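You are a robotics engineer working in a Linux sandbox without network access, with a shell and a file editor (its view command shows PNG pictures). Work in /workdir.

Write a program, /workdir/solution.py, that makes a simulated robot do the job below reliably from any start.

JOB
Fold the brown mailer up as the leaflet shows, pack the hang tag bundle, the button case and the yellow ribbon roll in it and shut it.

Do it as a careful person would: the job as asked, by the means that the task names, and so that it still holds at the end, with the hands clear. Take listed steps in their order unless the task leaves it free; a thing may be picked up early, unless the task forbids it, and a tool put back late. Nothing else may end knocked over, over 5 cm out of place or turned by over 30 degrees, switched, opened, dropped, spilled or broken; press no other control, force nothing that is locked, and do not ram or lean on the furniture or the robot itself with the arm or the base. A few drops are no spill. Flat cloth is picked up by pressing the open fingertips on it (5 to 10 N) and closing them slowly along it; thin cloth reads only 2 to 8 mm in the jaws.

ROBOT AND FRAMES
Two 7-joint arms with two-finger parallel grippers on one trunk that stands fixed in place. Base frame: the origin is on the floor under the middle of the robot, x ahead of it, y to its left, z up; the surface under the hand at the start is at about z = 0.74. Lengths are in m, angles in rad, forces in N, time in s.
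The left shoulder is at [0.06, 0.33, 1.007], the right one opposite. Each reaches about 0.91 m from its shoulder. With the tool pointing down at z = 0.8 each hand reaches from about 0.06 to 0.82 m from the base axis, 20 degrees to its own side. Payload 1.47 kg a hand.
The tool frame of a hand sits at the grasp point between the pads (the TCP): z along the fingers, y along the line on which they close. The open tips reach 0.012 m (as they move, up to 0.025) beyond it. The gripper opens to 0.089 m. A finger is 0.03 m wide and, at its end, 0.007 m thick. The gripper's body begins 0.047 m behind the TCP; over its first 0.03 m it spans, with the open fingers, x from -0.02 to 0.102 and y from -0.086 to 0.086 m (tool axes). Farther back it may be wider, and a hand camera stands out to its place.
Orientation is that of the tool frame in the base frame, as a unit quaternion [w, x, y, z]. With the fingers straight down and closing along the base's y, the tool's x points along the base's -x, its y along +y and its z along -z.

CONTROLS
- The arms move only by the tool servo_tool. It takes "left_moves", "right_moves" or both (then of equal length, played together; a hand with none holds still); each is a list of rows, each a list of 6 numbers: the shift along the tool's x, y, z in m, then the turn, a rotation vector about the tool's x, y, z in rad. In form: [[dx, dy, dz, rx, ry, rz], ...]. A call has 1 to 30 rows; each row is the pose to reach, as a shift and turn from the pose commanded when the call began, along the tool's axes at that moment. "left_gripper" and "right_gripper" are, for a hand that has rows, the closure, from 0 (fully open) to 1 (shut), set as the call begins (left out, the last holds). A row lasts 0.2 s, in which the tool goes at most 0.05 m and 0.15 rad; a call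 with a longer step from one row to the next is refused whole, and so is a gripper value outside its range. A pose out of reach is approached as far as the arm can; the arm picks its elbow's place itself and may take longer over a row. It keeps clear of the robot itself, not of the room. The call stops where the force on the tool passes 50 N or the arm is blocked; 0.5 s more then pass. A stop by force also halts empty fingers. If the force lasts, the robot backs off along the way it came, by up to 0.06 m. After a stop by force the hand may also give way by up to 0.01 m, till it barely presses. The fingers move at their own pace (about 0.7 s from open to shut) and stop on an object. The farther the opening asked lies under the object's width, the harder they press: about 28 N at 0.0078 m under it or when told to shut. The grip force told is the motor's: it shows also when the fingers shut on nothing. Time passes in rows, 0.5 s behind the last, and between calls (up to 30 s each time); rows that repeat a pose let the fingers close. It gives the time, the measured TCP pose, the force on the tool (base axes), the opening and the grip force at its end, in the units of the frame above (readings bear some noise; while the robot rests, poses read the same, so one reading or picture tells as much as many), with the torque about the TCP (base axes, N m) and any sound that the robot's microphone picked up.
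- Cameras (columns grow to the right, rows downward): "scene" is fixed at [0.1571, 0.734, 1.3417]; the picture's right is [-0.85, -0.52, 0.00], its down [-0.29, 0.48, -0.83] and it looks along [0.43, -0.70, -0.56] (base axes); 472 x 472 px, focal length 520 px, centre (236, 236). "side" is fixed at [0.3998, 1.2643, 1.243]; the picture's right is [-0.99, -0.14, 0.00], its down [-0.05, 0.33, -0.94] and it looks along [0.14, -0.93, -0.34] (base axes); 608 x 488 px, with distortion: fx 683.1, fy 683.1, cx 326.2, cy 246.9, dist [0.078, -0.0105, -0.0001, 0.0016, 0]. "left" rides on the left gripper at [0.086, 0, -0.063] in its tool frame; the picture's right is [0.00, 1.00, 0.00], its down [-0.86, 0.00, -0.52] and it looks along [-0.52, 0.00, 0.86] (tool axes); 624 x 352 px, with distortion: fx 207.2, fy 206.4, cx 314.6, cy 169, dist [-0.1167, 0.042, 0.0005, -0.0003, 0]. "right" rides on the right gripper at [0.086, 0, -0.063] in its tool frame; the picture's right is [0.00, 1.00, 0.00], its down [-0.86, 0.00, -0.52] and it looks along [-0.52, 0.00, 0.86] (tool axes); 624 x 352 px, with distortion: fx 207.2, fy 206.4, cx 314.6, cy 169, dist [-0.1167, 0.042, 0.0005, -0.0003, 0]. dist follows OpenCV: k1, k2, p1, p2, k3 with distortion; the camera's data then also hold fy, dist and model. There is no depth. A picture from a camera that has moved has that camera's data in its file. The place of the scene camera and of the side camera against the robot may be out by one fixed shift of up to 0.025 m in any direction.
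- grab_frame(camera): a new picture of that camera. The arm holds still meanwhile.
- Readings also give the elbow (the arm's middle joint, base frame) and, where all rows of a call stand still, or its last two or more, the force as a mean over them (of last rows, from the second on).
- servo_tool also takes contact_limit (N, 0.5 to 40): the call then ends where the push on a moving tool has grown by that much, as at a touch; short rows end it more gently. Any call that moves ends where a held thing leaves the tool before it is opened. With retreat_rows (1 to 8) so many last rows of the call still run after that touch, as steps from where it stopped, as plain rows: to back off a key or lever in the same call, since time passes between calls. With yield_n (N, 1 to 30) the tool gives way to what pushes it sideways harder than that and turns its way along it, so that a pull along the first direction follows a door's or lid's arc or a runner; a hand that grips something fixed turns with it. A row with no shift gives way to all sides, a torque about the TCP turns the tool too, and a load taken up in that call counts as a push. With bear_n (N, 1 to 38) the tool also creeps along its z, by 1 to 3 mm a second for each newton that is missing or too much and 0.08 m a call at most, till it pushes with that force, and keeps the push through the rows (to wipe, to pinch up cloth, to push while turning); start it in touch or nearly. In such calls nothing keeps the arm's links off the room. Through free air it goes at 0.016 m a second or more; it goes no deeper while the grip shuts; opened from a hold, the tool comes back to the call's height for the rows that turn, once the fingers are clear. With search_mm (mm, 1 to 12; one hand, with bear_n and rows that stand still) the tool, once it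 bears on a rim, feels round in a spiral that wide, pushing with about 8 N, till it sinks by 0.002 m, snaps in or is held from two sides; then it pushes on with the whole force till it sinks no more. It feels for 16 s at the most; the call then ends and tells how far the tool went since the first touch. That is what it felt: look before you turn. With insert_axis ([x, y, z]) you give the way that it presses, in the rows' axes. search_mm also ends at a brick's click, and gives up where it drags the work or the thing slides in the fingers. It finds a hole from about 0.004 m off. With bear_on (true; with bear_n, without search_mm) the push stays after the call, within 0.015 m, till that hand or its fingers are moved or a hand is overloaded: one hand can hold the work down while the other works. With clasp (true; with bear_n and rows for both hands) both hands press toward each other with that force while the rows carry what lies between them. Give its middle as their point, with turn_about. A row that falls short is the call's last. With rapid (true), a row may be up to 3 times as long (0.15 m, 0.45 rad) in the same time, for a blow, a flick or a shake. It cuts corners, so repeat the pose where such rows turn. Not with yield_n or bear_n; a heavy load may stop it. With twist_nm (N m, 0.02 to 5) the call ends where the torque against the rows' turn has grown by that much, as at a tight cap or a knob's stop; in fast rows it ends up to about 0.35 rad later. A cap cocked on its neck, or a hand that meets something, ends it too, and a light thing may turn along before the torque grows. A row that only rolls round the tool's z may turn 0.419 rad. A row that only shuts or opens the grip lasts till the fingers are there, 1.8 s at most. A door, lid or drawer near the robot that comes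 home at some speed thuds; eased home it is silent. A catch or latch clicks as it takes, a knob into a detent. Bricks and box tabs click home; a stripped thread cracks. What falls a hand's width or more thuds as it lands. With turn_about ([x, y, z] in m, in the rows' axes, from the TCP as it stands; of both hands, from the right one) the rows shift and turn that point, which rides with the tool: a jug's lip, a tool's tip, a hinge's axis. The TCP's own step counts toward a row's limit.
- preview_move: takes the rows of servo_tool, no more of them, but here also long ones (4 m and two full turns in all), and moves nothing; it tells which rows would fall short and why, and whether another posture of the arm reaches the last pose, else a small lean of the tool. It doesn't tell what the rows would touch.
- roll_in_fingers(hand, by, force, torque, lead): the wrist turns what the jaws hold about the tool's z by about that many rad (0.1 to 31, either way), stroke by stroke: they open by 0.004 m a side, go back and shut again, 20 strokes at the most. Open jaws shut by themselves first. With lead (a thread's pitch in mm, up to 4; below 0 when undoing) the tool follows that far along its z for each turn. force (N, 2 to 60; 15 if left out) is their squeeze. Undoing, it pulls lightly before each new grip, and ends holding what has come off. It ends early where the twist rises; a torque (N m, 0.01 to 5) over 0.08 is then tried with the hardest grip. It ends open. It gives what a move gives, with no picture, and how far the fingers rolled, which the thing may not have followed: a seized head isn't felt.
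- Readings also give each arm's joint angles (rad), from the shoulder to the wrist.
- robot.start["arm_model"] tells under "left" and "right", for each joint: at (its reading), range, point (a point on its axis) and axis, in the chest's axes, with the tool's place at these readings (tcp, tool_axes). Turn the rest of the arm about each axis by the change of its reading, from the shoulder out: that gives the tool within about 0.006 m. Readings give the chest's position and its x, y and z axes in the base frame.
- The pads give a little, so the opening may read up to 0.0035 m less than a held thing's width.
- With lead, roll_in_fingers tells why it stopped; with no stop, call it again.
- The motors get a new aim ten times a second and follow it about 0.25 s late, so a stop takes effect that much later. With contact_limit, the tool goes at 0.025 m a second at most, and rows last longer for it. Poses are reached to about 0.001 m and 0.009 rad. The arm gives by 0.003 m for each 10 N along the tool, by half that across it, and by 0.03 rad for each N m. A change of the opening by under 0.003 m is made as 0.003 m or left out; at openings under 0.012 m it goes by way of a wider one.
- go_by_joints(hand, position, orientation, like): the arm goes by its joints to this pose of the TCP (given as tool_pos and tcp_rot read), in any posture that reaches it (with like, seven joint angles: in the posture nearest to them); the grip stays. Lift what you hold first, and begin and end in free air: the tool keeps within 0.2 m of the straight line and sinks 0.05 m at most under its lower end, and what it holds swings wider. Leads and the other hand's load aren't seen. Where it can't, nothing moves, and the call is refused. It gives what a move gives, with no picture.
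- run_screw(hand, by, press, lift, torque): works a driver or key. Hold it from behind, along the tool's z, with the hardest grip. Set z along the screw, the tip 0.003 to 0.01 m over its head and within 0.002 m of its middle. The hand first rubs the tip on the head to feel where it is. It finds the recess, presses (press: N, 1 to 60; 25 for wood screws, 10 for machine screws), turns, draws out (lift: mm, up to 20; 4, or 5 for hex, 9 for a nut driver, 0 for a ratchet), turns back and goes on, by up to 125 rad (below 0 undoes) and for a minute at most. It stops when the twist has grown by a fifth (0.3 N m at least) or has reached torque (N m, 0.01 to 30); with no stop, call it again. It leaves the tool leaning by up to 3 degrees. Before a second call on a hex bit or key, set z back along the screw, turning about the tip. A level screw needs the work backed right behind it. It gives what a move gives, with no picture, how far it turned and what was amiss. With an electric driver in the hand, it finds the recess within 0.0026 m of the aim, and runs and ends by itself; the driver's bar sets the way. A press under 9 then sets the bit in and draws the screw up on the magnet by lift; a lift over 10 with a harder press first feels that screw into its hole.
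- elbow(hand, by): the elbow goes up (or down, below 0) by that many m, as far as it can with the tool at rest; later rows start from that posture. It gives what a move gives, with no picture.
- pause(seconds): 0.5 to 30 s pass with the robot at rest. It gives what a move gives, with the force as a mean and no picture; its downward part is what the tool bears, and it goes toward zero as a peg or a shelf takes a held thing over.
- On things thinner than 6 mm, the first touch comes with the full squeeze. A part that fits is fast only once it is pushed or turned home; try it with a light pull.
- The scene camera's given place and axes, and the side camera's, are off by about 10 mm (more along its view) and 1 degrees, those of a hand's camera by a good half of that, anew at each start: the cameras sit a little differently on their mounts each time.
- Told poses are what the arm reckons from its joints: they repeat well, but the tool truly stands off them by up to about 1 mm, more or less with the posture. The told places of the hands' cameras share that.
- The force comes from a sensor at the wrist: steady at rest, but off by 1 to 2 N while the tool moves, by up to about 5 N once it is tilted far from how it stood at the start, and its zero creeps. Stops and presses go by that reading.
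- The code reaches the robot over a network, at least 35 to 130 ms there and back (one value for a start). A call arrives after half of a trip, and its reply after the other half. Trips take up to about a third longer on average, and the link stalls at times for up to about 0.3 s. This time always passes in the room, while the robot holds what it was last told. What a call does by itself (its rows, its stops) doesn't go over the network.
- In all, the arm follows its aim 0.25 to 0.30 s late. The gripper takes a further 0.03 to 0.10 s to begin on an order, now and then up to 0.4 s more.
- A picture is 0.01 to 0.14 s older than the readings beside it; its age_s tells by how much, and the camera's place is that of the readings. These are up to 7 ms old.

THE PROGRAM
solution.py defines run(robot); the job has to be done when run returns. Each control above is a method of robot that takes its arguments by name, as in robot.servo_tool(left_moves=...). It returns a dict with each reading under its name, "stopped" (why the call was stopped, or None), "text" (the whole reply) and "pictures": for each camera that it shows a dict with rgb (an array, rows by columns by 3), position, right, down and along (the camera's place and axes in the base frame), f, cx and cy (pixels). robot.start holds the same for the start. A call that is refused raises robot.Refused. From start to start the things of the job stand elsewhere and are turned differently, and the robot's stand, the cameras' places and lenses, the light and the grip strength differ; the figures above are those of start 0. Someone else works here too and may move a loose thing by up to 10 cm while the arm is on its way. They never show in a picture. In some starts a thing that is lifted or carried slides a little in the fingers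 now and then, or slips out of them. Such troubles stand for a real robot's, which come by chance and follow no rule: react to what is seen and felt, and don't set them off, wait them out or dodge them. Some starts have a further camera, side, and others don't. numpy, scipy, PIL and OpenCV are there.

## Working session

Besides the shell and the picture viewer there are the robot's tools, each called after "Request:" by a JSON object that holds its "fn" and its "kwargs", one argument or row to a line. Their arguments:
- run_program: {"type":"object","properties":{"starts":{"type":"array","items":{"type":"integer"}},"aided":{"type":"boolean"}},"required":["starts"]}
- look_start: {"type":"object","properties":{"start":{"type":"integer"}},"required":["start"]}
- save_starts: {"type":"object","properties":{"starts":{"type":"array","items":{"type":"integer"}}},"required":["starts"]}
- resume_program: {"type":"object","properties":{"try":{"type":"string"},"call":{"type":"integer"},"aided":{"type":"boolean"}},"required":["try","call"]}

Start 0 reads:
clock: 0.0
left_tool_pos: [0.4136, 0.2076, 1.033]
left_tcp_rot: [-0.001, -0.001, 1.0, 0.0]
left_wrist_force: [0.0, 0.0, 0.0]
left_moment: [0.0, 0.0, 0.0]
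left_gripper_width: 0.0888
left_grasp_force: 0.2
left_joint angles: [0.663, -0.37, -0.281, 2.203, -0.105, 1.299, -2.712]
left_elbow: [0.023, 0.3781, 1.298]
right_tool_pos: [0.4397, -0.1446, 1.0469]
right_tcp_rot: [0.0, 0.0, 1.0, 0.0]
right_wrist_force: [0.0, 0.0, 0.0]
right_moment: [0.0, 0.0, 0.0]
right_gripper_width: 0.0888
right_grasp_force: 0.0
right_joint angles: [1.456, -0.319, -0.867, 2.011, -0.248, 1.347, -2.473]
right_elbow: [0.093, -0.394, 1.296]
chest position: [-0.0, 0.0001, 1.0071]
chest axes: [[1.0, -0.0002, 0.0], [0.0002, 1.0, 0.0], [0.0, 0.0, 1.0]]
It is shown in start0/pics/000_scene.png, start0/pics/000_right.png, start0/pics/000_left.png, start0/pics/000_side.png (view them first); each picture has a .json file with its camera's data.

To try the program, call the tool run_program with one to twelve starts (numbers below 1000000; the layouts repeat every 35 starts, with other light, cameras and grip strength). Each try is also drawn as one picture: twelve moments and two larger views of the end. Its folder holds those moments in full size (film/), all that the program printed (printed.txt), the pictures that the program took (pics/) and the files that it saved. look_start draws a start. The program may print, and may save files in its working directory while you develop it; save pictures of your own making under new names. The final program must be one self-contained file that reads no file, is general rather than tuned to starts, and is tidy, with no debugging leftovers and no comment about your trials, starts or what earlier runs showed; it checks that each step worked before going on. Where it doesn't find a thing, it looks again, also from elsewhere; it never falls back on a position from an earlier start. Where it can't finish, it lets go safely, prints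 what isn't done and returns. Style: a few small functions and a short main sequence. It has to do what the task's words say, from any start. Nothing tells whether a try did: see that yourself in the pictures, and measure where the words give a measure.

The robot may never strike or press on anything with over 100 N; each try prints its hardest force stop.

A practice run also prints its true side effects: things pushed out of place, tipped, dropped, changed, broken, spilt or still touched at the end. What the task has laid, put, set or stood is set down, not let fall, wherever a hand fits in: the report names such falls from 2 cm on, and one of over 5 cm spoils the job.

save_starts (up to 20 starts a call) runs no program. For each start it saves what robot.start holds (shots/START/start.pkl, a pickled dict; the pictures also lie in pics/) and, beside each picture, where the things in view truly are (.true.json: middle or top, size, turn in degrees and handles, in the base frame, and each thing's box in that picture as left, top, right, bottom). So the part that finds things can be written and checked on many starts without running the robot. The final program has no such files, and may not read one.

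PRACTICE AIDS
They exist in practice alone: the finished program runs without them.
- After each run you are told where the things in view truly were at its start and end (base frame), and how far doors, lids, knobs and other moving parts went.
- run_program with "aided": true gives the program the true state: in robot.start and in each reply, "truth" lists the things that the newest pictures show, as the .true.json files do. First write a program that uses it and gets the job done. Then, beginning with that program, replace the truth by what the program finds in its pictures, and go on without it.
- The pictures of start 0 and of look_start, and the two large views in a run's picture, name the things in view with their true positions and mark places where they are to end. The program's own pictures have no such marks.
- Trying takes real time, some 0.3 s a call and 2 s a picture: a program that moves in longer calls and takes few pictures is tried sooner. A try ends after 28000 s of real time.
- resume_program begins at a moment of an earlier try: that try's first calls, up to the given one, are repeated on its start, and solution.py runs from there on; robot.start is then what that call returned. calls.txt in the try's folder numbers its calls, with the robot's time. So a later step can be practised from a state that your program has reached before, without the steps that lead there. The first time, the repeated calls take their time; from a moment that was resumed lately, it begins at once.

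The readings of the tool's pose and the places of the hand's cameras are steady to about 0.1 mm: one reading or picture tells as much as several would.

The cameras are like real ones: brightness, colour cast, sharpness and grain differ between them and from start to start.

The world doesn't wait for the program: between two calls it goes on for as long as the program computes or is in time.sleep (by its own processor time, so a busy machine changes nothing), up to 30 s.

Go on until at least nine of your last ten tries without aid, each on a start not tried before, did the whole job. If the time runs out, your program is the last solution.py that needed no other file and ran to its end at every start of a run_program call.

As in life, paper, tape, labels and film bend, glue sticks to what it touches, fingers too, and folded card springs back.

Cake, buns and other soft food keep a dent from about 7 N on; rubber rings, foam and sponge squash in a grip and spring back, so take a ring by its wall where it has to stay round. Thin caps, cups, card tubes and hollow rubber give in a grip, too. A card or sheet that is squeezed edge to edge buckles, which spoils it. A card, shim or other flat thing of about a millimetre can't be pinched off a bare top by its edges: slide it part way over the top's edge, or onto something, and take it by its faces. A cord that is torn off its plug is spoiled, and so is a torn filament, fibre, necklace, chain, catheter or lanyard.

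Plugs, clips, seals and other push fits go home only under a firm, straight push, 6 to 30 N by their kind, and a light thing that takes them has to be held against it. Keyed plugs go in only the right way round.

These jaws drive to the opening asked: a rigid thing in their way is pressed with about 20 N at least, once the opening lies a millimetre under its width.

```bash
cd /workdir; ls -laR . | head -50; cat start0/pics/*.json; nproc; free -g; python3 -c "import sys, numpy, scipy, cv2, PIL; print(sys.version, numpy.__version__, scipy.__version__, cv2.__version__, PIL.__version__)"
```

```text
.:
total 16
drwxr-xr-x  4 agent agent 4096 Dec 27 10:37 .
drwxr-xr-x 22 root  root  4096 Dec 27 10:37 ..
drwxr-xr-x  2 agent agent 4096 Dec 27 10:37 pics
drwxr-xr-x  3 agent agent 4096 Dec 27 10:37 start0

./pics:
total 8
drwxr-xr-x 2 agent agent 4096 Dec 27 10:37 .
drwxr-xr-x 4 agent agent 4096 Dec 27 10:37 ..

./start0:
total 12
drwxr-xr-x 3 agent agent 4096 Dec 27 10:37 .
drwxr-xr-x 4 agent agent 4096 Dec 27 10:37 ..
drwxr-xr-x 2 agent agent 4096 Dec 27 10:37 pics

./start0/pics:
total 1352
drwxr-xr-x 2 agent agent   4096 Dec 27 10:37 .
drwxr-xr-x 3 agent agent   4096 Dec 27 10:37 ..
-rw-r--r-- 1 agent agent    275 Jan  1  1970 000_left.json
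-rw-r--r-- 1 agent agent 332976 Jan  1  1970 000_left.png
-rw-r--r-- 1 agent agent    271 Jan  1  1970 000_right.json
-rw-r--r-- 1 agent agent 294358 Jan  1  1970 000_right.png
-rw-r--r-- 1 agent agent    194 Jan  1  1970 000_scene.json
-rw-r--r-- 1 agent agent 339984 Jan  1  1970 000_scene.png
-rw-r--r-- 1 agent agent    276 Jan  1  1970 000_side.json
-rw-r--r-- 1 agent agent 384057 Jan  1  1970 000_side.png
{"position": [0.3283, 0.2069, 1.0965], "right": [-0.0001, 1.0, -0.0005], "down": [0.8562, 0.0004, 0.5167], "along": [0.5167, -0.0004, -0.8562], "f": 207.2, "cx": 314.6, "cy": 169.0, "fy": 206.4, "dist": [-0.1167, 0.042, 0.0005, -0.0003, 0], "model": "radial", "age_s": 0.029}{"position": [0.3535, -0.145, 1.11], "right": [0.001, 1.0, -0.0003], "down": [0.8556, -0.0008, 0.5176], "along": [0.5176, -0.0008, -0.8556], "f": 207.2, "cx": 314.6, "cy": 169.0, "fy": 206.4, "dist": [-0.1167, 0.042, 0.0005, -0.0003, 0], "model": "radial", "age_s": 0.04}{"position": [0.1571, 0.734, 1.3417], "right": [-0.8512, -0.5248, 0.0], "down": [-0.295, 0.4785, -0.827], "along": [0.434, -0.704, -0.5622], "f": 519.8, "cx": 236.0, "cy": 236.0, "age_s": 0.024}{"position": [0.3998, 1.2643, 1.243], "right": [-0.9895, -0.1446, 0.0], "down": [-0.0485, 0.3317, -0.9421], "along": [0.1363, -0.9322, -0.3353], "f": 683.1, "cx": 326.2, "cy": 246.9, "fy": 683.1, "dist": [0.078, -0.0105, -0.0001, 0.0016, 0], "model": "radial", "age_s": 0.036}2
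               total        used        free      shared  buff/cache   available
Mem:               3           0           3           0           0           3
Swap:              0           0           0
3.13.15 (main, Aug  5 2026, 12:25:43) [GCC 15.3.0] 2.3.5 1.16.1 4.12.0 12.3.0
```

View /workdir/start0/pics/000_scene.png

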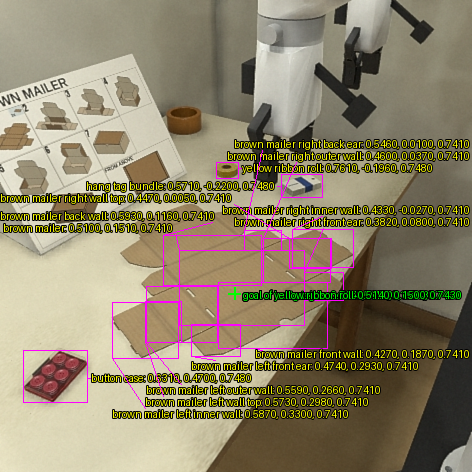

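View /workdir/start0/pics/000_right.png

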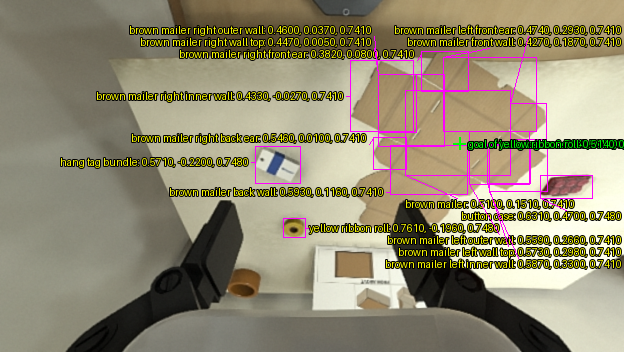

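View /workdir/start0/pics/000_left.png

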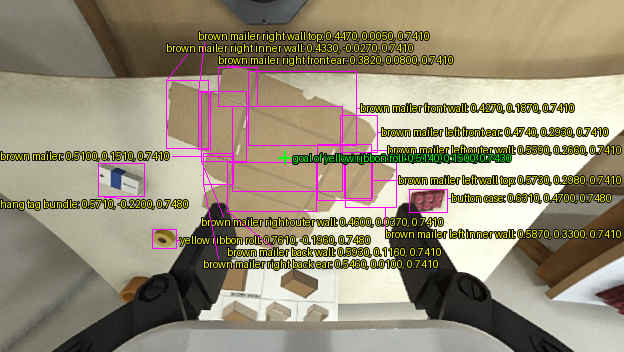

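View /workdir/start0/pics/000_side.png

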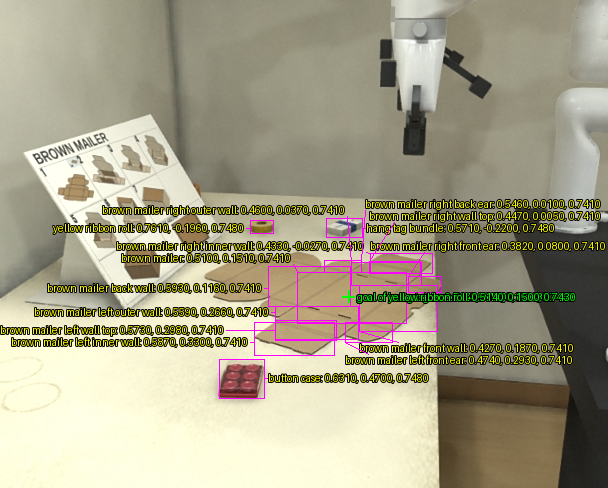

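Request:
{"fn": "save_starts", "kwargs": {
  "starts": [0,1,2,3,4,5,6,7,8,9,10,11,12,13,14,15,16,17,18,19]
}}

```text
shots/0: start.pkl, pics/000_scene.true.json, pics/000_right.true.json, pics/000_left.true.json, pics/000_side.true.json
shots/1: start.pkl, pics/000_scene.true.json, pics/000_right.true.json, pics/000_left.true.json, pics/000_side.true.json
shots/2: start.pkl, pics/000_scene.true.json, pics/000_right.true.json, pics/000_left.true.json, pics/000_side.true.json
shots/3: start.pkl, pics/000_scene.true.json, pics/000_right.true.json, pics/000_left.true.json, pics/000_side.true.json
shots/4: start.pkl, pics/000_scene.true.json, pics/000_right.true.json, pics/000_left.true.json, pics/000_side.true.json
shots/5: start.pkl, pics/000_scene.true.json, pics/000_right.true.json, pics/000_left.true.json, pics/000_side.true.json
shots/6: start.pkl, pics/000_scene.true.json, pics/000_right.true.json, pics/000_left.true.json, pics/000_side.true.json
shots/7: start.pkl, pics/000_scene.true.json, pics/000_right.true.json, pics/000_left.true.json, pics/000_side.true.json
shots/8: start.pkl, pics/000_scene.true.json, pics/000_right.true.json, pics/000_left.true.json, pics/000_side.true.json
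shots/9: start.pkl, pics/000_scene.true.json, pics/000_right.true.json, pics/000_left.true.json, pics/000_side.true.json
shots/10: start.pkl, pics/000_scene.true.json, pics/000_right.true.json, pics/000_left.true.json, pics/000_side.true.json
shots/11: start.pkl, pics/000_scene.true.json, pics/000_right.true.json, pics/000_left.true.json, pics/000_side.true.json
shots/12: start.pkl, pics/000_scene.true.json, pics/000_right.true.json, pics/000_left.true.json, pics/000_side.true.json
shots/13: start.pkl, pics/000_scene.true.json, pics/000_right.true.json, pics/000_left.true.json, pics/000_side.true.json
shots/14: start.pkl, pics/000_scene.true.json, pics/000_right.true.json, pics/000_left.true.json, pics/000_side.true.json
shots/15: start.pkl, pics/000_scene.true.json, pics/000_right.true.json, pics/000_left.true.json, pics/000_side.true.json
shots/16: start.pkl, pics/000_scene.true.json, pics/000_right.true.json, pics/000_left.true.json, pics/000_side.true.json
shots/17: start.pkl, pics/000_scene.true.json, pics/000_right.true.json, pics/000_left.true.json, pics/000_side.true.json
shots/18: start.pkl, pics/000_scene.true.json, pics/000_right.true.json, pics/000_left.true.json, pics/000_side.true.json
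shots/19: start.pkl, pics/000_scene.true.json, pics/000_right.true.json, pics/000_left.true.json, pics/000_side.true.json
```

Request:
{"fn": "save_starts", "kwargs": {
  "starts": [20,21,22,23,24,25,26,27,28,29,30,31,32,33,34]
}}

```text
shots/20: start.pkl, pics/000_scene.true.json, pics/000_right.true.json, pics/000_left.true.json, pics/000_side.true.json
shots/21: start.pkl, pics/000_scene.true.json, pics/000_right.true.json, pics/000_left.true.json, pics/000_side.true.json
shots/22: start.pkl, pics/000_scene.true.json, pics/000_right.true.json, pics/000_left.true.json, pics/000_side.true.json
shots/23: start.pkl, pics/000_scene.true.json, pics/000_right.true.json, pics/000_left.true.json, pics/000_side.true.json
shots/24: start.pkl, pics/000_scene.true.json, pics/000_right.true.json, pics/000_left.true.json, pics/000_side.true.json
shots/25: start.pkl, pics/000_scene.true.json, pics/000_right.true.json, pics/000_left.true.json, pics/000_side.true.json
shots/26: start.pkl, pics/000_scene.true.json, pics/000_right.true.json, pics/000_left.true.json, pics/000_side.true.json
shots/27: start.pkl, pics/000_scene.true.json, pics/000_right.true.json, pics/000_left.true.json, pics/000_side.true.json
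shots/28: start.pkl, pics/000_scene.true.json, pics/000_right.true.json, pics/000_left.true.json, pics/000_side.true.json
shots/29: start.pkl, pics/000_scene.true.json, pics/000_right.true.json, pics/000_left.true.json, pics/000_side.true.json
shots/30: start.pkl, pics/000_scene.true.json, pics/000_right.true.json, pics/000_left.true.json, pics/000_side.true.json
shots/31: start.pkl, pics/000_scene.true.json, pics/000_right.true.json, pics/000_left.true.json, pics/000_side.true.json
shots/32: start.pkl, pics/000_scene.true.json, pics/000_right.true.json, pics/000_left.true.json, pics/000_side.true.json
shots/33: start.pkl, pics/000_scene.true.json, pics/000_right.true.json, pics/000_left.true.json, pics/000_side.true.json
shots/34: start.pkl, pics/000_scene.true.json, pics/000_right.true.json, pics/000_left.true.json, pics/000_side.true.json
```

```bash
cd /workdir; ls shots/0 shots/0/pics; cat shots/0/pics/000_left.true.json; echo; cat shots/0/pics/000_scene.true.json; python3 -c "
import pickle
s=pickle.load(open('shots/0/start.pkl','rb'))
for k,v in s.items():
    if k=='pictures':
        for c,p in v.items(): print(c,{a:(b.shape if hasattr(b,'shape') else b) for a,b in p.items()})
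    else: print(k,v)
"
```

```text
shots/0:
pics
start.pkl

shots/0/pics:
000_left.json
000_left.png
000_left.true.json
000_right.json
000_right.png
000_right.true.json
000_scene.json
000_scene.png
000_scene.true.json
000_side.json
000_side.png
000_side.true.json
{"time_s": 0.0, "things": [{"name": "brown mailer", "centre": [0.51, 0.151, 0.741], "size": [0.186, 0.118, 0.003], "yaw": -113.0, "tilt": 0, "foot_top_z": [0.74, 0.743], "box": [232, 106, 342, 191]}, {"name": "hang tag bundle", "centre": [0.571, -0.22, 0.748], "size": [0.082, 0.047, 0.016], "yaw": 61.0, "tilt": 0, "foot_top_z": [0.74, 0.756], "box": [98, 163, 144, 196]}, {"name": "brown mailer inside", "top": [0.514, 0.15, 0.743], "size": [0.142, 0.091], "yaw": -113.0}, {"name": "button case", "centre": [0.631, 0.47, 0.748], "size": [0.076, 0.052, 0.016], "yaw": 97.0, "tilt": 0, "foot_top_z": [0.74, 0.756], "box": [409, 189, 447, 212]}, {"name": "yellow ribbon roll", "centre": [0.761, -0.196, 0.748], "size": [0.054, 0.054, 0.017], "yaw": -1.0, "tilt": 0, "foot_top_z": [0.74, 0.757], "box": [152, 229, 176, 248]}, {"name": "brown mailer front wall", "centre": [0.427, 0.187, 0.741], "moves": "turns", "axis": [0.39, 0.92, 0.0], "pivot": [0.456, 0.175, 0.741], "now": 0.0, "shut_open": [90.0, 0.0], "box": [248, 71, 356, 145]}, {"name": "brown mailer left front ear", "centre": [0.474, 0.293, 0.741], "handles": [[0.486, 0.311, 0.741]], "moves": "turns", "axis": [0.92, -0.39, 0.0], "pivot": [0.462, 0.27, 0.741], "now": -0.0, "shut_open": [90.0, 0.0], "box": [340, 115, 377, 152]}, {"name": "brown mailer right front ear", "centre": [0.382, 0.08, 0.741], "handles": [[0.377, 0.059, 0.741]], "moves": "turns", "axis": [-0.92, 0.39, 0.0], "pivot": [0.391, 0.105, 0.741], "now": -0.0, "shut_open": [90.0, 0.0], "box": [218, 67, 257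, 106]}, {"name": "brown mailer right inner wall", "centre": [0.433, -0.027, 0.741], "handles": [[0.424, -0.048, 0.741]], "moves": "turns", "axis": [-0.92, 0.39, 0.0], "pivot": [0.445, 0.002, 0.741], "now": 0.0, "shut_open": [90.0, 0.0], "box": [166, 80, 208, 148]}, {"name": "brown mailer left outer wall", "centre": [0.559, 0.266, 0.741], "moves": "turns", "axis": [0.92, -0.39, 0.0], "pivot": [0.547, 0.237, 0.741], "now": -0.0, "shut_open": [90.0, 0.0], "box": [317, 144, 371, 200]}, {"name": "brown mailer right wall top", "centre": [0.447, 0.005, 0.741], "moves": "turns", "axis": [-0.92, 0.39, 0.0], "pivot": [0.448, 0.008, 0.741], "now": 0.0, "shut_open": [90.0, 0.0], "box": [198, 92, 210, 149]}, {"name": "brown mailer right outer wall", "centre": [0.46, 0.037, 0.741], "moves": "turns", "axis": [-0.92, 0.39, 0.0], "pivot": [0.473, 0.066, 0.741], "now": -0.0, "shut_open": [90.0, 0.0], "box": [201, 91, 246, 161]}, {"name": "brown mailer left wall top", "centre": [0.573, 0.298, 0.741], "moves": "turns", "axis": [0.92, -0.39, 0.0], "pivot": [0.572, 0.295, 0.741], "now": 0.0, "shut_open": [90.0, 0.0], "box": [344, 158, 372, 198]}, {"name": "brown mailer back wall", "centre": [0.593, 0.116, 0.741], "moves": "turns", "axis": [-0.39, -0.92, 0.0], "pivot": [0.564, 0.128, 0.741], "now": -0.0, "shut_open": [90.0, 0.0], "box": [227, 162, 316, 211]}, {"name": "brown mailer right back ear", "centre": [0.546, 0.01, 0.741], "handles": [[0.534, -0.008, 0.741]], "moves": "turns", "axis": [-0.92, 0.39, 0.0], "pivot": [0.558, 0.033, 0.741], "now": 0.0, "shut_open": [90.0, 0.0], "box": [203, 153, 233, 184]}, {"name": "brown mailer left inner wall", "centre": [0.587, 0.33, 0.741], "handles": [[0.596, 0.351, 0.741]], "moves": "turns", "axis": [0.92, -0.39, 0.0], "pivot": [0.574, 0.301, 0.741],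 "now": 0.0, "shut_open": [90.0, 0.0], "box": [345, 158, 396, 207]}]}
{"time_s": 0.0, "things": [{"name": "brown mailer", "centre": [0.51, 0.151, 0.741], "size": [0.186, 0.118, 0.003], "yaw": -113.0, "tilt": 0, "foot_top_z": [0.74, 0.743], "box": [179, 250, 304, 325]}, {"name": "hang tag bundle", "centre": [0.571, -0.22, 0.748], "size": [0.082, 0.047, 0.016], "yaw": 61.0, "tilt": 0, "foot_top_z": [0.74, 0.756], "box": [281, 174, 322, 197]}, {"name": "brown mailer inside", "top": [0.514, 0.15, 0.743], "size": [0.142, 0.091], "yaw": -113.0}, {"name": "button case", "centre": [0.631, 0.47, 0.748], "size": [0.076, 0.052, 0.016], "yaw": 97.0, "tilt": 0, "foot_top_z": [0.74, 0.756], "box": [23, 350, 87, 402]}, {"name": "yellow ribbon roll", "centre": [0.761, -0.196, 0.748], "size": [0.054, 0.054, 0.017], "yaw": -1.0, "tilt": 0, "foot_top_z": [0.74, 0.757], "box": [216, 162, 238, 178]}, {"name": "brown mailer front wall", "centre": [0.427, 0.187, 0.741], "moves": "turns", "axis": [0.39, 0.92, 0.0], "pivot": [0.456, 0.175, 0.741], "now": 0.0, "shut_open": [90.0, 0.0], "box": [218, 282, 327, 348]}, {"name": "brown mailer left front ear", "centre": [0.474, 0.293, 0.741], "handles": [[0.486, 0.311, 0.741]], "moves": "turns", "axis": [0.92, -0.39, 0.0], "pivot": [0.462, 0.27, 0.741], "now": -0.0, "shut_open": [90.0, 0.0], "box": [191, 324, 240, 356]}, {"name": "brown mailer right front ear", "centre": [0.382, 0.08, 0.741], "handles": [[0.377, 0.059, 0.741]], "moves": "turns", "axis": [-0.92, 0.39, 0.0], "pivot": [0.391, 0.105, 0.741], "now": -0.0, "shut_open": [90.0, 0.0], "box": [304, 272, 343, 300]}, {"name": "brown mailer right inner wall", "centre": [0.433, -0.027, 0.741], "handles": [[0.424, -0.048, 0.741]], "moves": "turns", "axis": [-0.92, 0.39, 0.0], "pivot": [0.445, 0.002,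 0.741], "now": 0.0, "shut_open": [90.0, 0.0], "box": [292, 229, 353, 267]}, {"name": "brown mailer left outer wall", "centre": [0.559, 0.266, 0.741], "moves": "turns", "axis": [0.92, -0.39, 0.0], "pivot": [0.547, 0.237, 0.741], "now": -0.0, "shut_open": [90.0, 0.0], "box": [146, 286, 217, 342]}, {"name": "brown mailer right wall top", "centre": [0.447, 0.005, 0.741], "moves": "turns", "axis": [-0.92, 0.39, 0.0], "pivot": [0.448, 0.008, 0.741], "now": 0.0, "shut_open": [90.0, 0.0], "box": [289, 238, 331, 268]}, {"name": "brown mailer right outer wall", "centre": [0.46, 0.037, 0.741], "moves": "turns", "axis": [-0.92, 0.39, 0.0], "pivot": [0.473, 0.066, 0.741], "now": -0.0, "shut_open": [90.0, 0.0], "box": [263, 238, 330, 282]}, {"name": "brown mailer left wall top", "centre": [0.573, 0.298, 0.741], "moves": "turns", "axis": [0.92, -0.39, 0.0], "pivot": [0.572, 0.295, 0.741], "now": 0.0, "shut_open": [90.0, 0.0], "box": [145, 301, 181, 342]}, {"name": "brown mailer back wall", "centre": [0.593, 0.116, 0.741], "moves": "turns", "axis": [-0.39, -0.92, 0.0], "pivot": [0.564, 0.128, 0.741], "now": -0.0, "shut_open": [90.0, 0.0], "box": [163, 235, 261, 285]}, {"name": "brown mailer right back ear", "centre": [0.546, 0.01, 0.741], "handles": [[0.534, -0.008, 0.741]], "moves": "turns", "axis": [-0.92, 0.39, 0.0], "pivot": [0.558, 0.033, 0.741], "now": 0.0, "shut_open": [90.0, 0.0], "box": [244, 230, 281, 250]}, {"name": "brown mailer left inner wall", "centre": [0.587, 0.33, 0.741], "handles": [[0.596, 0.351, 0.741]], "moves": "turns", "axis": [0.92, -0.39, 0.0], "pivot": [0.574, 0.301, 0.741], "now": 0.0, "shut_open": [90.0, 0.0], "box": [112, 302, 178, 358]}]}stopped None
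text clock: 0.0
left_tool_pos: [0.4136, 0.2076, 1.033]
left_tcp_rot: [-0.001, -0.001, 1.0, 0.0]
left_wrist_force: [0.0, 0.0, 0.0]
left_moment: [0.0, 0.0, 0.0]
left_gripper_width: 0.0888
left_grasp_force: 0.2
left_joint angles: [0.663, -0.37, -0.281, 2.203, -0.105, 1.299, -2.712]
left_elbow: [0.023, 0.3781, 1.298]
right_tool_pos: [0.4397, -0.1446, 1.0469]
right_tcp_rot: [0.0, 0.0, 1.0, 0.0]
right_wrist_force: [0.0, 0.0, 0.0]
right_moment: [0.0, 0.0, 0.0]
right_gripper_width: 0.0888
right_grasp_force: 0.0
right_joint angles: [1.456, -0.319, -0.867, 2.011, -0.248, 1.347, -2.473]
right_elbow: [0.093, -0.394, 1.296]
chest position: [-0.0, 0.0001, 1.0071]
chest axes: [[1.0, -0.0002, 0.0], [0.0002, 1.0, 0.0], [0.0, 0.0, 1.0]]
clock 0.0
left_tool_pos [0.4136, 0.2076, 1.033]
left_tcp_rot [-0.001, -0.001, 1.0, 0.0]
left_wrist_force [0.0, 0.0, 0.0]
left_moment [0.0, 0.0, 0.0]
left_gripper_width 0.0888
left_grasp_force 0.2
left_joint angles [0.663, -0.37, -0.281, 2.203, -0.105, 1.299, -2.712]
left_elbow [0.023, 0.3781, 1.298]
right_tool_pos [0.4397, -0.1446, 1.0469]
right_tcp_rot [0.0, 0.0, 1.0, 0.0]
right_wrist_force [0.0, 0.0, 0.0]
right_moment [0.0, 0.0, 0.0]
right_gripper_width 0.0888
right_grasp_force 0.0
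right_joint angles [1.456, -0.319, -0.867, 2.011, -0.248, 1.347, -2.473]
right_elbow [0.093, -0.394, 1.296]
chest position [-0.0, 0.0001, 1.0071]
chest axes [[1.0, -0.0002, 0.0], [0.0002, 1.0, 0.0], [0.0, 0.0, 1.0]]
scene {'position': (3,), 'right': (3,), 'down': (3,), 'along': (3,), 'f': 519.8, 'cx': 236.0, 'cy': 236.0, 'age_s': 0.024, 'rgb': (472, 472, 3)}
right {'position': (3,), 'right': (3,), 'down': (3,), 'along': (3,), 'f': 207.2, 'cx': 314.6, 'cy': 169.0, 'fy': 206.4, 'dist': (5,), 'model': 'radial', 'age_s': 0.04, 'rgb': (352, 624, 3)}
left {'position': (3,), 'right': (3,), 'down': (3,), 'along': (3,), 'f': 207.2, 'cx': 314.6, 'cy': 169.0, 'fy': 206.4, 'dist': (5,), 'model': 'radial', 'age_s': 0.029, 'rgb': (352, 624, 3)}
side {'position': (3,), 'right': (3,), 'down': (3,), 'along': (3,), 'f': 683.1, 'cx': 326.2, 'cy': 246.9, 'fy': 683.1, 'dist': (5,), 'model': 'radial', 'age_s': 0.036, 'rgb': (488, 608, 3)}
arm_model {'left': {'at': [0.6641, -0.36966, -0.2817, 2.20278, -0.10402, 1.29783, -2.71172], 'range': [[-3.05433, 3.05433], [-2.02458, 2.05949], [-3.05433, 3.05433], [-0.05236, 3.15905], [-3.05433, 3.05433], [-1.65806, 3.10669], [-3.05433, 3.05433]], 'point': [[0.06, 0.33, 0.0], [0.06, 0.33, 0.0], [-0.0234, 0.3952, 0.2732], [0.0227, 0.3778, 0.2914], [0.3448, 0.2393, 0.2729], [0.3448, 0.2393, 0.2729], [0.4138, 0.2077, 0.1758]], 'axis': [[0.0, 0.0, -1.0], [0.6163, 0.7875, 0.0], [0.2845, -0.2227, -0.9324], [0.3878, 0.9162, -0.1004], [-0.8755, 0.4003, 0.2708], [0.4157, 0.9095, -0.0006], [0.0013, 0.0, 1.0]], 'slides': [False, False, False, False, False, False, False], 'tcp': [0.4136, 0.2077, 0.026], 'tool_axes': [[-1.0, -0.0013, 0.0013], [-0.0013, 1.0, 0.0], [-0.0013, 0.0, -1.0]]}, 'right': {'at': [1.45473, -0.3187, -0.86813, 2.01044, -0.24749, 1.34792, -2.47366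], 'range': [[-3.05433, 3.05433], [-2.02458, 2.05949], [-3.05433, 3.05433], [-0.05236, 3.15905], [-3.05433, 3.05433], [-1.65806, 3.10669], [-3.05433, 3.05433]], 'point': [[0.06, -0.33, 0.0], [0.06, -0.33, 0.0], [0.0494, -0.4212, 0.2782], [0.0929, -0.3938, 0.2889], [0.3799, -0.1915, 0.2865], [0.3799, -0.1915, 0.2865], [0.4396, -0.1444, 0.1895]], 'axis': [[0.0, 0.0, 1.0], [-0.9933, 0.1158, 0.0], [-0.0363, -0.3113, 0.9496], [-0.5581, 0.7946, 0.2392], [0.7656, 0.6042, -0.2209], [-0.6195, 0.785, 0.0002], [0.0, 0.0003, -1.0]], 'slides': [False, False, False, False, False, False, False], 'tcp': [0.4396, -0.1444, 0.0397], 'tool_axes': [[-1.0, -0.0002, 0.0], [-0.0002, 1.0, 0.0003], [0.0, 0.0003, -1.0]]}}
```

```bash
cd /workdir; mkdir -p tools view; cat > tools/montage.py <<'E'
import sys, cv2, numpy as np
def montage(files, cols, out, scale=1.0, labels=None):
    ims=[cv2.imread(f) if isinstance(f,str) else f for f in files]
    ims=[cv2.resize(i,None,fx=scale,fy=scale,interpolation=cv2.INTER_AREA if scale<1 else cv2.INTER_CUBIC) for i in ims]
    h=max(i.shape[0] for i in ims); w=max(i.shape[1] for i in ims)
    rows=(len(ims)+cols-1)//cols
    M=np.zeros((rows*h,cols*w,3),np.uint8)
    for k,i in enumerate(ims):
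        r,c=divmod(k,cols); M[r*h:r*h+i.shape[0],c*w:c*w+i.shape[1]]=i
        l=labels[k] if labels else (files[k][-28:] if isinstance(files[k],str) else str(k))
        cv2.putText(M,l,(c*w+3,r*h+14),0,0.45,(0,255,255),1)
    cv2.imwrite(out,M)
if __name__=='__main__':
    montage(sys.argv[4:],int(sys.argv[2]),sys.argv[1],float(sys.argv[3]))
E
python3 tools/montage.py view/a.png 4 0.9 $(for i in $(seq 0 11); do echo shots/$i/pics/000_scene.png; done)
python3 tools/montage.py view/b.png 2 1.6 shots/0/pics/000_{scene,side,left,right}.png
python3 - <<'E'
import json,glob,pickle
for s in range(35):
    T={}
    for f in glob.glob(f'shots/{s}/pics/*.true.json'):
        for t in json.load(open(f))['things']: T[t['name']]=t
    st=pickle.load(open(f'shots/{s}/start.pkl','rb'))
    m=T['brown mailer']
    print(s, m['centre'],m['size'],m['yaw'], '|', *[(n[:4],T[n]['centre'][:2],T[n]['size'],T[n]['yaw']) for n in T if not n.startswith('brown')], len(T), 'side' in st)
E
```

```text
0 [0.51, 0.151, 0.741] [0.186, 0.118, 0.003] -113.0 | ('hang', [0.571, -0.22], [0.082, 0.047, 0.016], 61.0) ('butt', [0.631, 0.47], [0.076, 0.052, 0.016], 97.0) ('yell', [0.761, -0.196], [0.054, 0.054, 0.017], -1.0) 16 False
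1 [0.49, 0.096, 0.741] [0.186, 0.118, 0.003] -88.0 | ('hang', [0.676, -0.1], [0.082, 0.047, 0.016], -88.0) ('butt', [0.618, 0.485], [0.076, 0.052, 0.016], 126.0) ('yell', [0.568, -0.155], [0.054, 0.054, 0.017], 45.0) 16 False
2 [0.513, 0.078, 0.741] [0.186, 0.118, 0.003] -83.0 | ('hang', [0.548, -0.255], [0.082, 0.047, 0.016], -27.0) ('butt', [0.53, 0.43], [0.076, 0.052, 0.016], -118.0) ('yell', [0.661, -0.155], [0.054, 0.054, 0.017], -120.0) 16 False
3 [0.559, 0.109, 0.741] [0.186, 0.118, 0.003] -100.0 | ('hang', [0.578, -0.218], [0.082, 0.047, 0.016], 174.0) ('butt', [0.608, 0.411], [0.076, 0.052, 0.016], -22.0) ('yell', [0.672, -0.165], [0.054, 0.054, 0.017], -113.0) 16 False
4 [0.474, 0.161, 0.741] [0.186, 0.118, 0.003] -133.0 | ('hang', [0.558, -0.152], [0.082, 0.047, 0.016], 52.0) ('butt', [0.545, 0.435], [0.076, 0.052, 0.016], 47.0) ('yell', [0.555, -0.26], [0.054, 0.054, 0.017], -37.0) 16 False
5 [0.388, 0.055, 0.741] [0.186, 0.118, 0.003] -60.0 | ('hang', [0.538, -0.254], [0.082, 0.047, 0.016], -176.0) ('butt', [0.613, 0.405], [0.076, 0.052, 0.016], -99.0) ('yell', [0.595, -0.146], [0.054, 0.054, 0.017], -99.0) 16 False
6 [0.547, 0.14, 0.741] [0.186, 0.118, 0.003] 163.0 | ('hang', [0.343, -0.192], [0.082, 0.047, 0.016], -73.0) ('butt', [0.548, 0.436], [0.076, 0.052, 0.016], -148.0) ('yell', [0.562, -0.33], [0.054, 0.054, 0.017], 95.0) 16 False
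7 [0.428, -0.006, 0.741] [0.186, 0.118, 0.003] -125.0 | ('hang', [0.42, -0.389], [0.082, 0.047, 0.016], -70.0) ('butt', [0.52, 0.343], [0.076, 0.052, 0.016], 16.0) ('yell', [0.433, -0.28], [0.054, 0.054, 0.017], 171.0) 16 False
8 [0.445, 0.094, 0.741] [0.186, 0.118, 0.003] -72.0 | ('hang', [0.573, -0.177], [0.082, 0.047, 0.016], 56.0) ('butt', [0.484, 0.356], [0.076, 0.052, 0.016], 85.0) ('yell', [0.41, -0.174], [0.054, 0.054, 0.017], -130.0) 16 False
9 [0.616, 0.011, 0.741] [0.186, 0.118, 0.003] 58.0 | ('hang', [0.725, -0.167], [0.082, 0.047, 0.016], 32.0) ('butt', [0.68, 0.364], [0.076, 0.052, 0.016], -70.0) ('yell', [0.631, -0.266], [0.054, 0.054, 0.017], 176.0) 16 False
10 [0.486, 0.106, 0.741] [0.186, 0.118, 0.003] -145.0 | ('hang', [0.392, -0.208], [0.082, 0.047, 0.016], 58.0) ('butt', [0.629, 0.381], [0.076, 0.052, 0.016], 16.0) ('yell', [0.579, -0.248], [0.054, 0.054, 0.017], -105.0) 16 False
11 [0.678, -0.028, 0.741] [0.186, 0.118, 0.003] 133.0 | ('hang', [0.54, -0.347], [0.082, 0.047, 0.016], 138.0) ('butt', [0.753, 0.299], [0.076, 0.052, 0.016], 35.0) ('yell', [0.656, -0.355], [0.054, 0.054, 0.017], -6.0) 16 False
12 [0.466, -0.038, 0.741] [0.186, 0.118, 0.003] -8.0 | ('hang', [0.463, -0.349], [0.082, 0.047, 0.016], 164.0) ('butt', [0.449, 0.399], [0.076, 0.052, 0.016], 137.0) ('yell', [0.599, -0.257], [0.054, 0.054, 0.017], 157.0) 16 False
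13 [0.557, 0.008, 0.741] [0.186, 0.118, 0.003] 105.0 | ('hang', [0.388, -0.341], [0.082, 0.047, 0.016], 0.0) ('butt', [0.419, 0.298], [0.076, 0.052, 0.016], -135.0) ('yell', [0.591, -0.338], [0.054, 0.054, 0.017], -92.0) 16 False
14 [0.408, 0.008, 0.741] [0.186, 0.118, 0.003] -116.0 | ('hang', [0.439, -0.361], [0.082, 0.047, 0.016], -133.0) ('butt', [0.405, 0.381], [0.076, 0.052, 0.016], 52.0) ('yell', [0.617, -0.273], [0.054, 0.054, 0.017], -139.0) 16 False
15 [0.369, 0.089, 0.741] [0.186, 0.118, 0.003] -82.0 | ('hang', [0.73, -0.176], [0.082, 0.047, 0.016], 133.0) ('butt', [0.657, 0.405], [0.076, 0.052, 0.016], -66.0) ('yell', [0.718, -0.009], [0.054, 0.054, 0.017], 98.0) 16 False
16 [0.549, -0.023, 0.741] [0.186, 0.118, 0.003] -74.0 | ('hang', [0.757, -0.37], [0.082, 0.047, 0.016], -51.0) ('butt', [0.704, 0.373], [0.076, 0.052, 0.016], -82.0) ('yell', [0.533, -0.42], [0.054, 0.054, 0.017], 37.0) 16 False
17 [0.447, 0.245, 0.741] [0.186, 0.118, 0.003] -128.0 | ('hang', [0.425, -0.044], [0.082, 0.047, 0.016], -29.0) ('butt', [0.562, 0.52], [0.076, 0.052, 0.016], 62.0) ('yell', [0.433, -0.17], [0.054, 0.054, 0.017], -86.0) 16 False
18 [0.601, -0.012, 0.741] [0.186, 0.118, 0.003] -37.0 | ('hang', [0.527, -0.29], [0.082, 0.047, 0.016], -166.0) ('butt', [0.551, 0.292], [0.076, 0.052, 0.016], 84.0) ('yell', [0.696, -0.279], [0.054, 0.054, 0.017], 89.0) 16 False
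19 [0.513, 0.072, 0.741] [0.186, 0.118, 0.003] -149.0 | ('hang', [0.55, -0.326], [0.082, 0.047, 0.016], 105.0) ('butt', [0.567, 0.393], [0.076, 0.052, 0.016], -92.0) ('yell', [0.391, -0.235], [0.054, 0.054, 0.017], 76.0) 16 False
20 [0.411, -0.049, 0.741] [0.186, 0.118, 0.003] -81.0 | ('hang', [0.566, -0.227], [0.082, 0.047, 0.016], -160.0) ('butt', [0.542, 0.292], [0.076, 0.052, 0.016], -127.0) ('yell', [0.422, -0.402], [0.054, 0.054, 0.017], -149.0) 16 False
21 [0.497, 0.103, 0.741] [0.186, 0.118, 0.003] 80.0 | ('hang', [0.405, -0.16], [0.082, 0.047, 0.016], -38.0) ('butt', [0.539, 0.428], [0.076, 0.052, 0.016], -132.0) ('yell', [0.654, -0.184], [0.054, 0.054, 0.017], 25.0) 16 False
22 [0.602, 0.18, 0.741] [0.186, 0.118, 0.003] 92.0 | ('hang', [0.753, -0.192], [0.082, 0.047, 0.016], -112.0) ('butt', [0.654, 0.511], [0.076, 0.052, 0.016], -49.0) ('yell', [0.566, -0.216], [0.054, 0.054, 0.017], -159.0) 16 False
23 [0.467, 0.153, 0.741] [0.186, 0.118, 0.003] -98.0 | ('hang', [0.425, -0.155], [0.082, 0.047, 0.016], -25.0) ('butt', [0.329, 0.41], [0.076, 0.052, 0.016], -50.0) ('yell', [0.585, -0.076], [0.054, 0.054, 0.017], -62.0) 16 False
24 [0.471, 0.033, 0.741] [0.186, 0.118, 0.003] -63.0 | ('hang', [0.392, -0.304], [0.082, 0.047, 0.016], 55.0) ('butt', [0.433, 0.349], [0.076, 0.052, 0.016], -38.0) ('yell', [0.621, -0.221], [0.054, 0.054, 0.017], 151.0) 16 False
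25 [0.439, -0.095, 0.741] [0.186, 0.118, 0.003] -43.0 | ('hang', [0.418, -0.414], [0.082, 0.047, 0.016], -71.0) ('butt', [0.519, 0.268], [0.076, 0.052, 0.016], 125.0) ('yell', [0.707, -0.244], [0.054, 0.054, 0.017], 105.0) 16 False
26 [0.595, 0.131, 0.741] [0.186, 0.118, 0.003] -81.0 | ('hang', [0.807, -0.036], [0.082, 0.047, 0.016], 131.0) ('butt', [0.539, 0.463], [0.076, 0.052, 0.016], -161.0) ('yell', [0.586, -0.235], [0.054, 0.054, 0.017], -123.0) 16 False
27 [0.443, 0.021, 0.741] [0.186, 0.118, 0.003] -62.0 | ('hang', [0.536, -0.345], [0.082, 0.047, 0.016], 51.0) ('butt', [0.598, 0.29], [0.076, 0.052, 0.016], -30.0) ('yell', [0.735, -0.193], [0.054, 0.054, 0.017], 65.0) 16 False
28 [0.556, -0.072, 0.741] [0.186, 0.118, 0.003] -45.0 | ('hang', [0.487, -0.356], [0.082, 0.047, 0.016], 11.0) ('butt', [0.468, 0.19], [0.076, 0.052, 0.016], -143.0) ('yell', [0.638, -0.352], [0.054, 0.054, 0.017], -34.0) 16 False
29 [0.452, 0.135, 0.741] [0.186, 0.118, 0.003] -91.0 | ('hang', [0.478, -0.151], [0.082, 0.047, 0.016], -161.0) ('butt', [0.525, 0.523], [0.076, 0.052, 0.016], 87.0) ('yell', [0.696, -0.221], [0.054, 0.054, 0.017], -161.0) 16 False
30 [0.563, -0.113, 0.741] [0.186, 0.118, 0.003] -69.0 | ('hang', [0.45, -0.359], [0.082, 0.047, 0.016], -114.0) ('butt', [0.568, 0.331], [0.076, 0.052, 0.016], -13.0) ('yell', [0.595, -0.448], [0.054, 0.054, 0.017], 97.0) 16 False
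31 [0.481, 0.101, 0.741] [0.186, 0.118, 0.003] -94.0 | ('hang', [0.752, -0.129], [0.082, 0.047, 0.016], -26.0) ('butt', [0.706, 0.387], [0.076, 0.052, 0.016], 120.0) ('yell', [0.556, -0.293], [0.054, 0.054, 0.017], 100.0) 16 False
32 [0.578, -0.109, 0.741] [0.186, 0.118, 0.003] -106.0 | ('hang', [0.726, -0.414], [0.082, 0.047, 0.016], -76.0) ('butt', [0.648, 0.261], [0.076, 0.052, 0.016], 130.0) ('yell', [0.83, -0.356], [0.054, 0.054, 0.017], 139.0) 16 False
33 [0.428, -0.004, 0.741] [0.186, 0.118, 0.003] -92.0 | ('hang', [0.49, -0.325], [0.082, 0.047, 0.016], -37.0) ('butt', [0.498, 0.416], [0.076, 0.052, 0.016], 152.0) ('yell', [0.59, -0.217], [0.054, 0.054, 0.017], -40.0) 16 False
34 [0.488, 0.146, 0.741] [0.186, 0.118, 0.003] -61.0 | ('hang', [0.746, -0.066], [0.082, 0.047, 0.016], 4.0) ('butt', [0.572, 0.506], [0.076, 0.052, 0.016], 13.0) ('yell', [0.589, -0.179], [0.054, 0.054, 0.017], -105.0) 16 False
```

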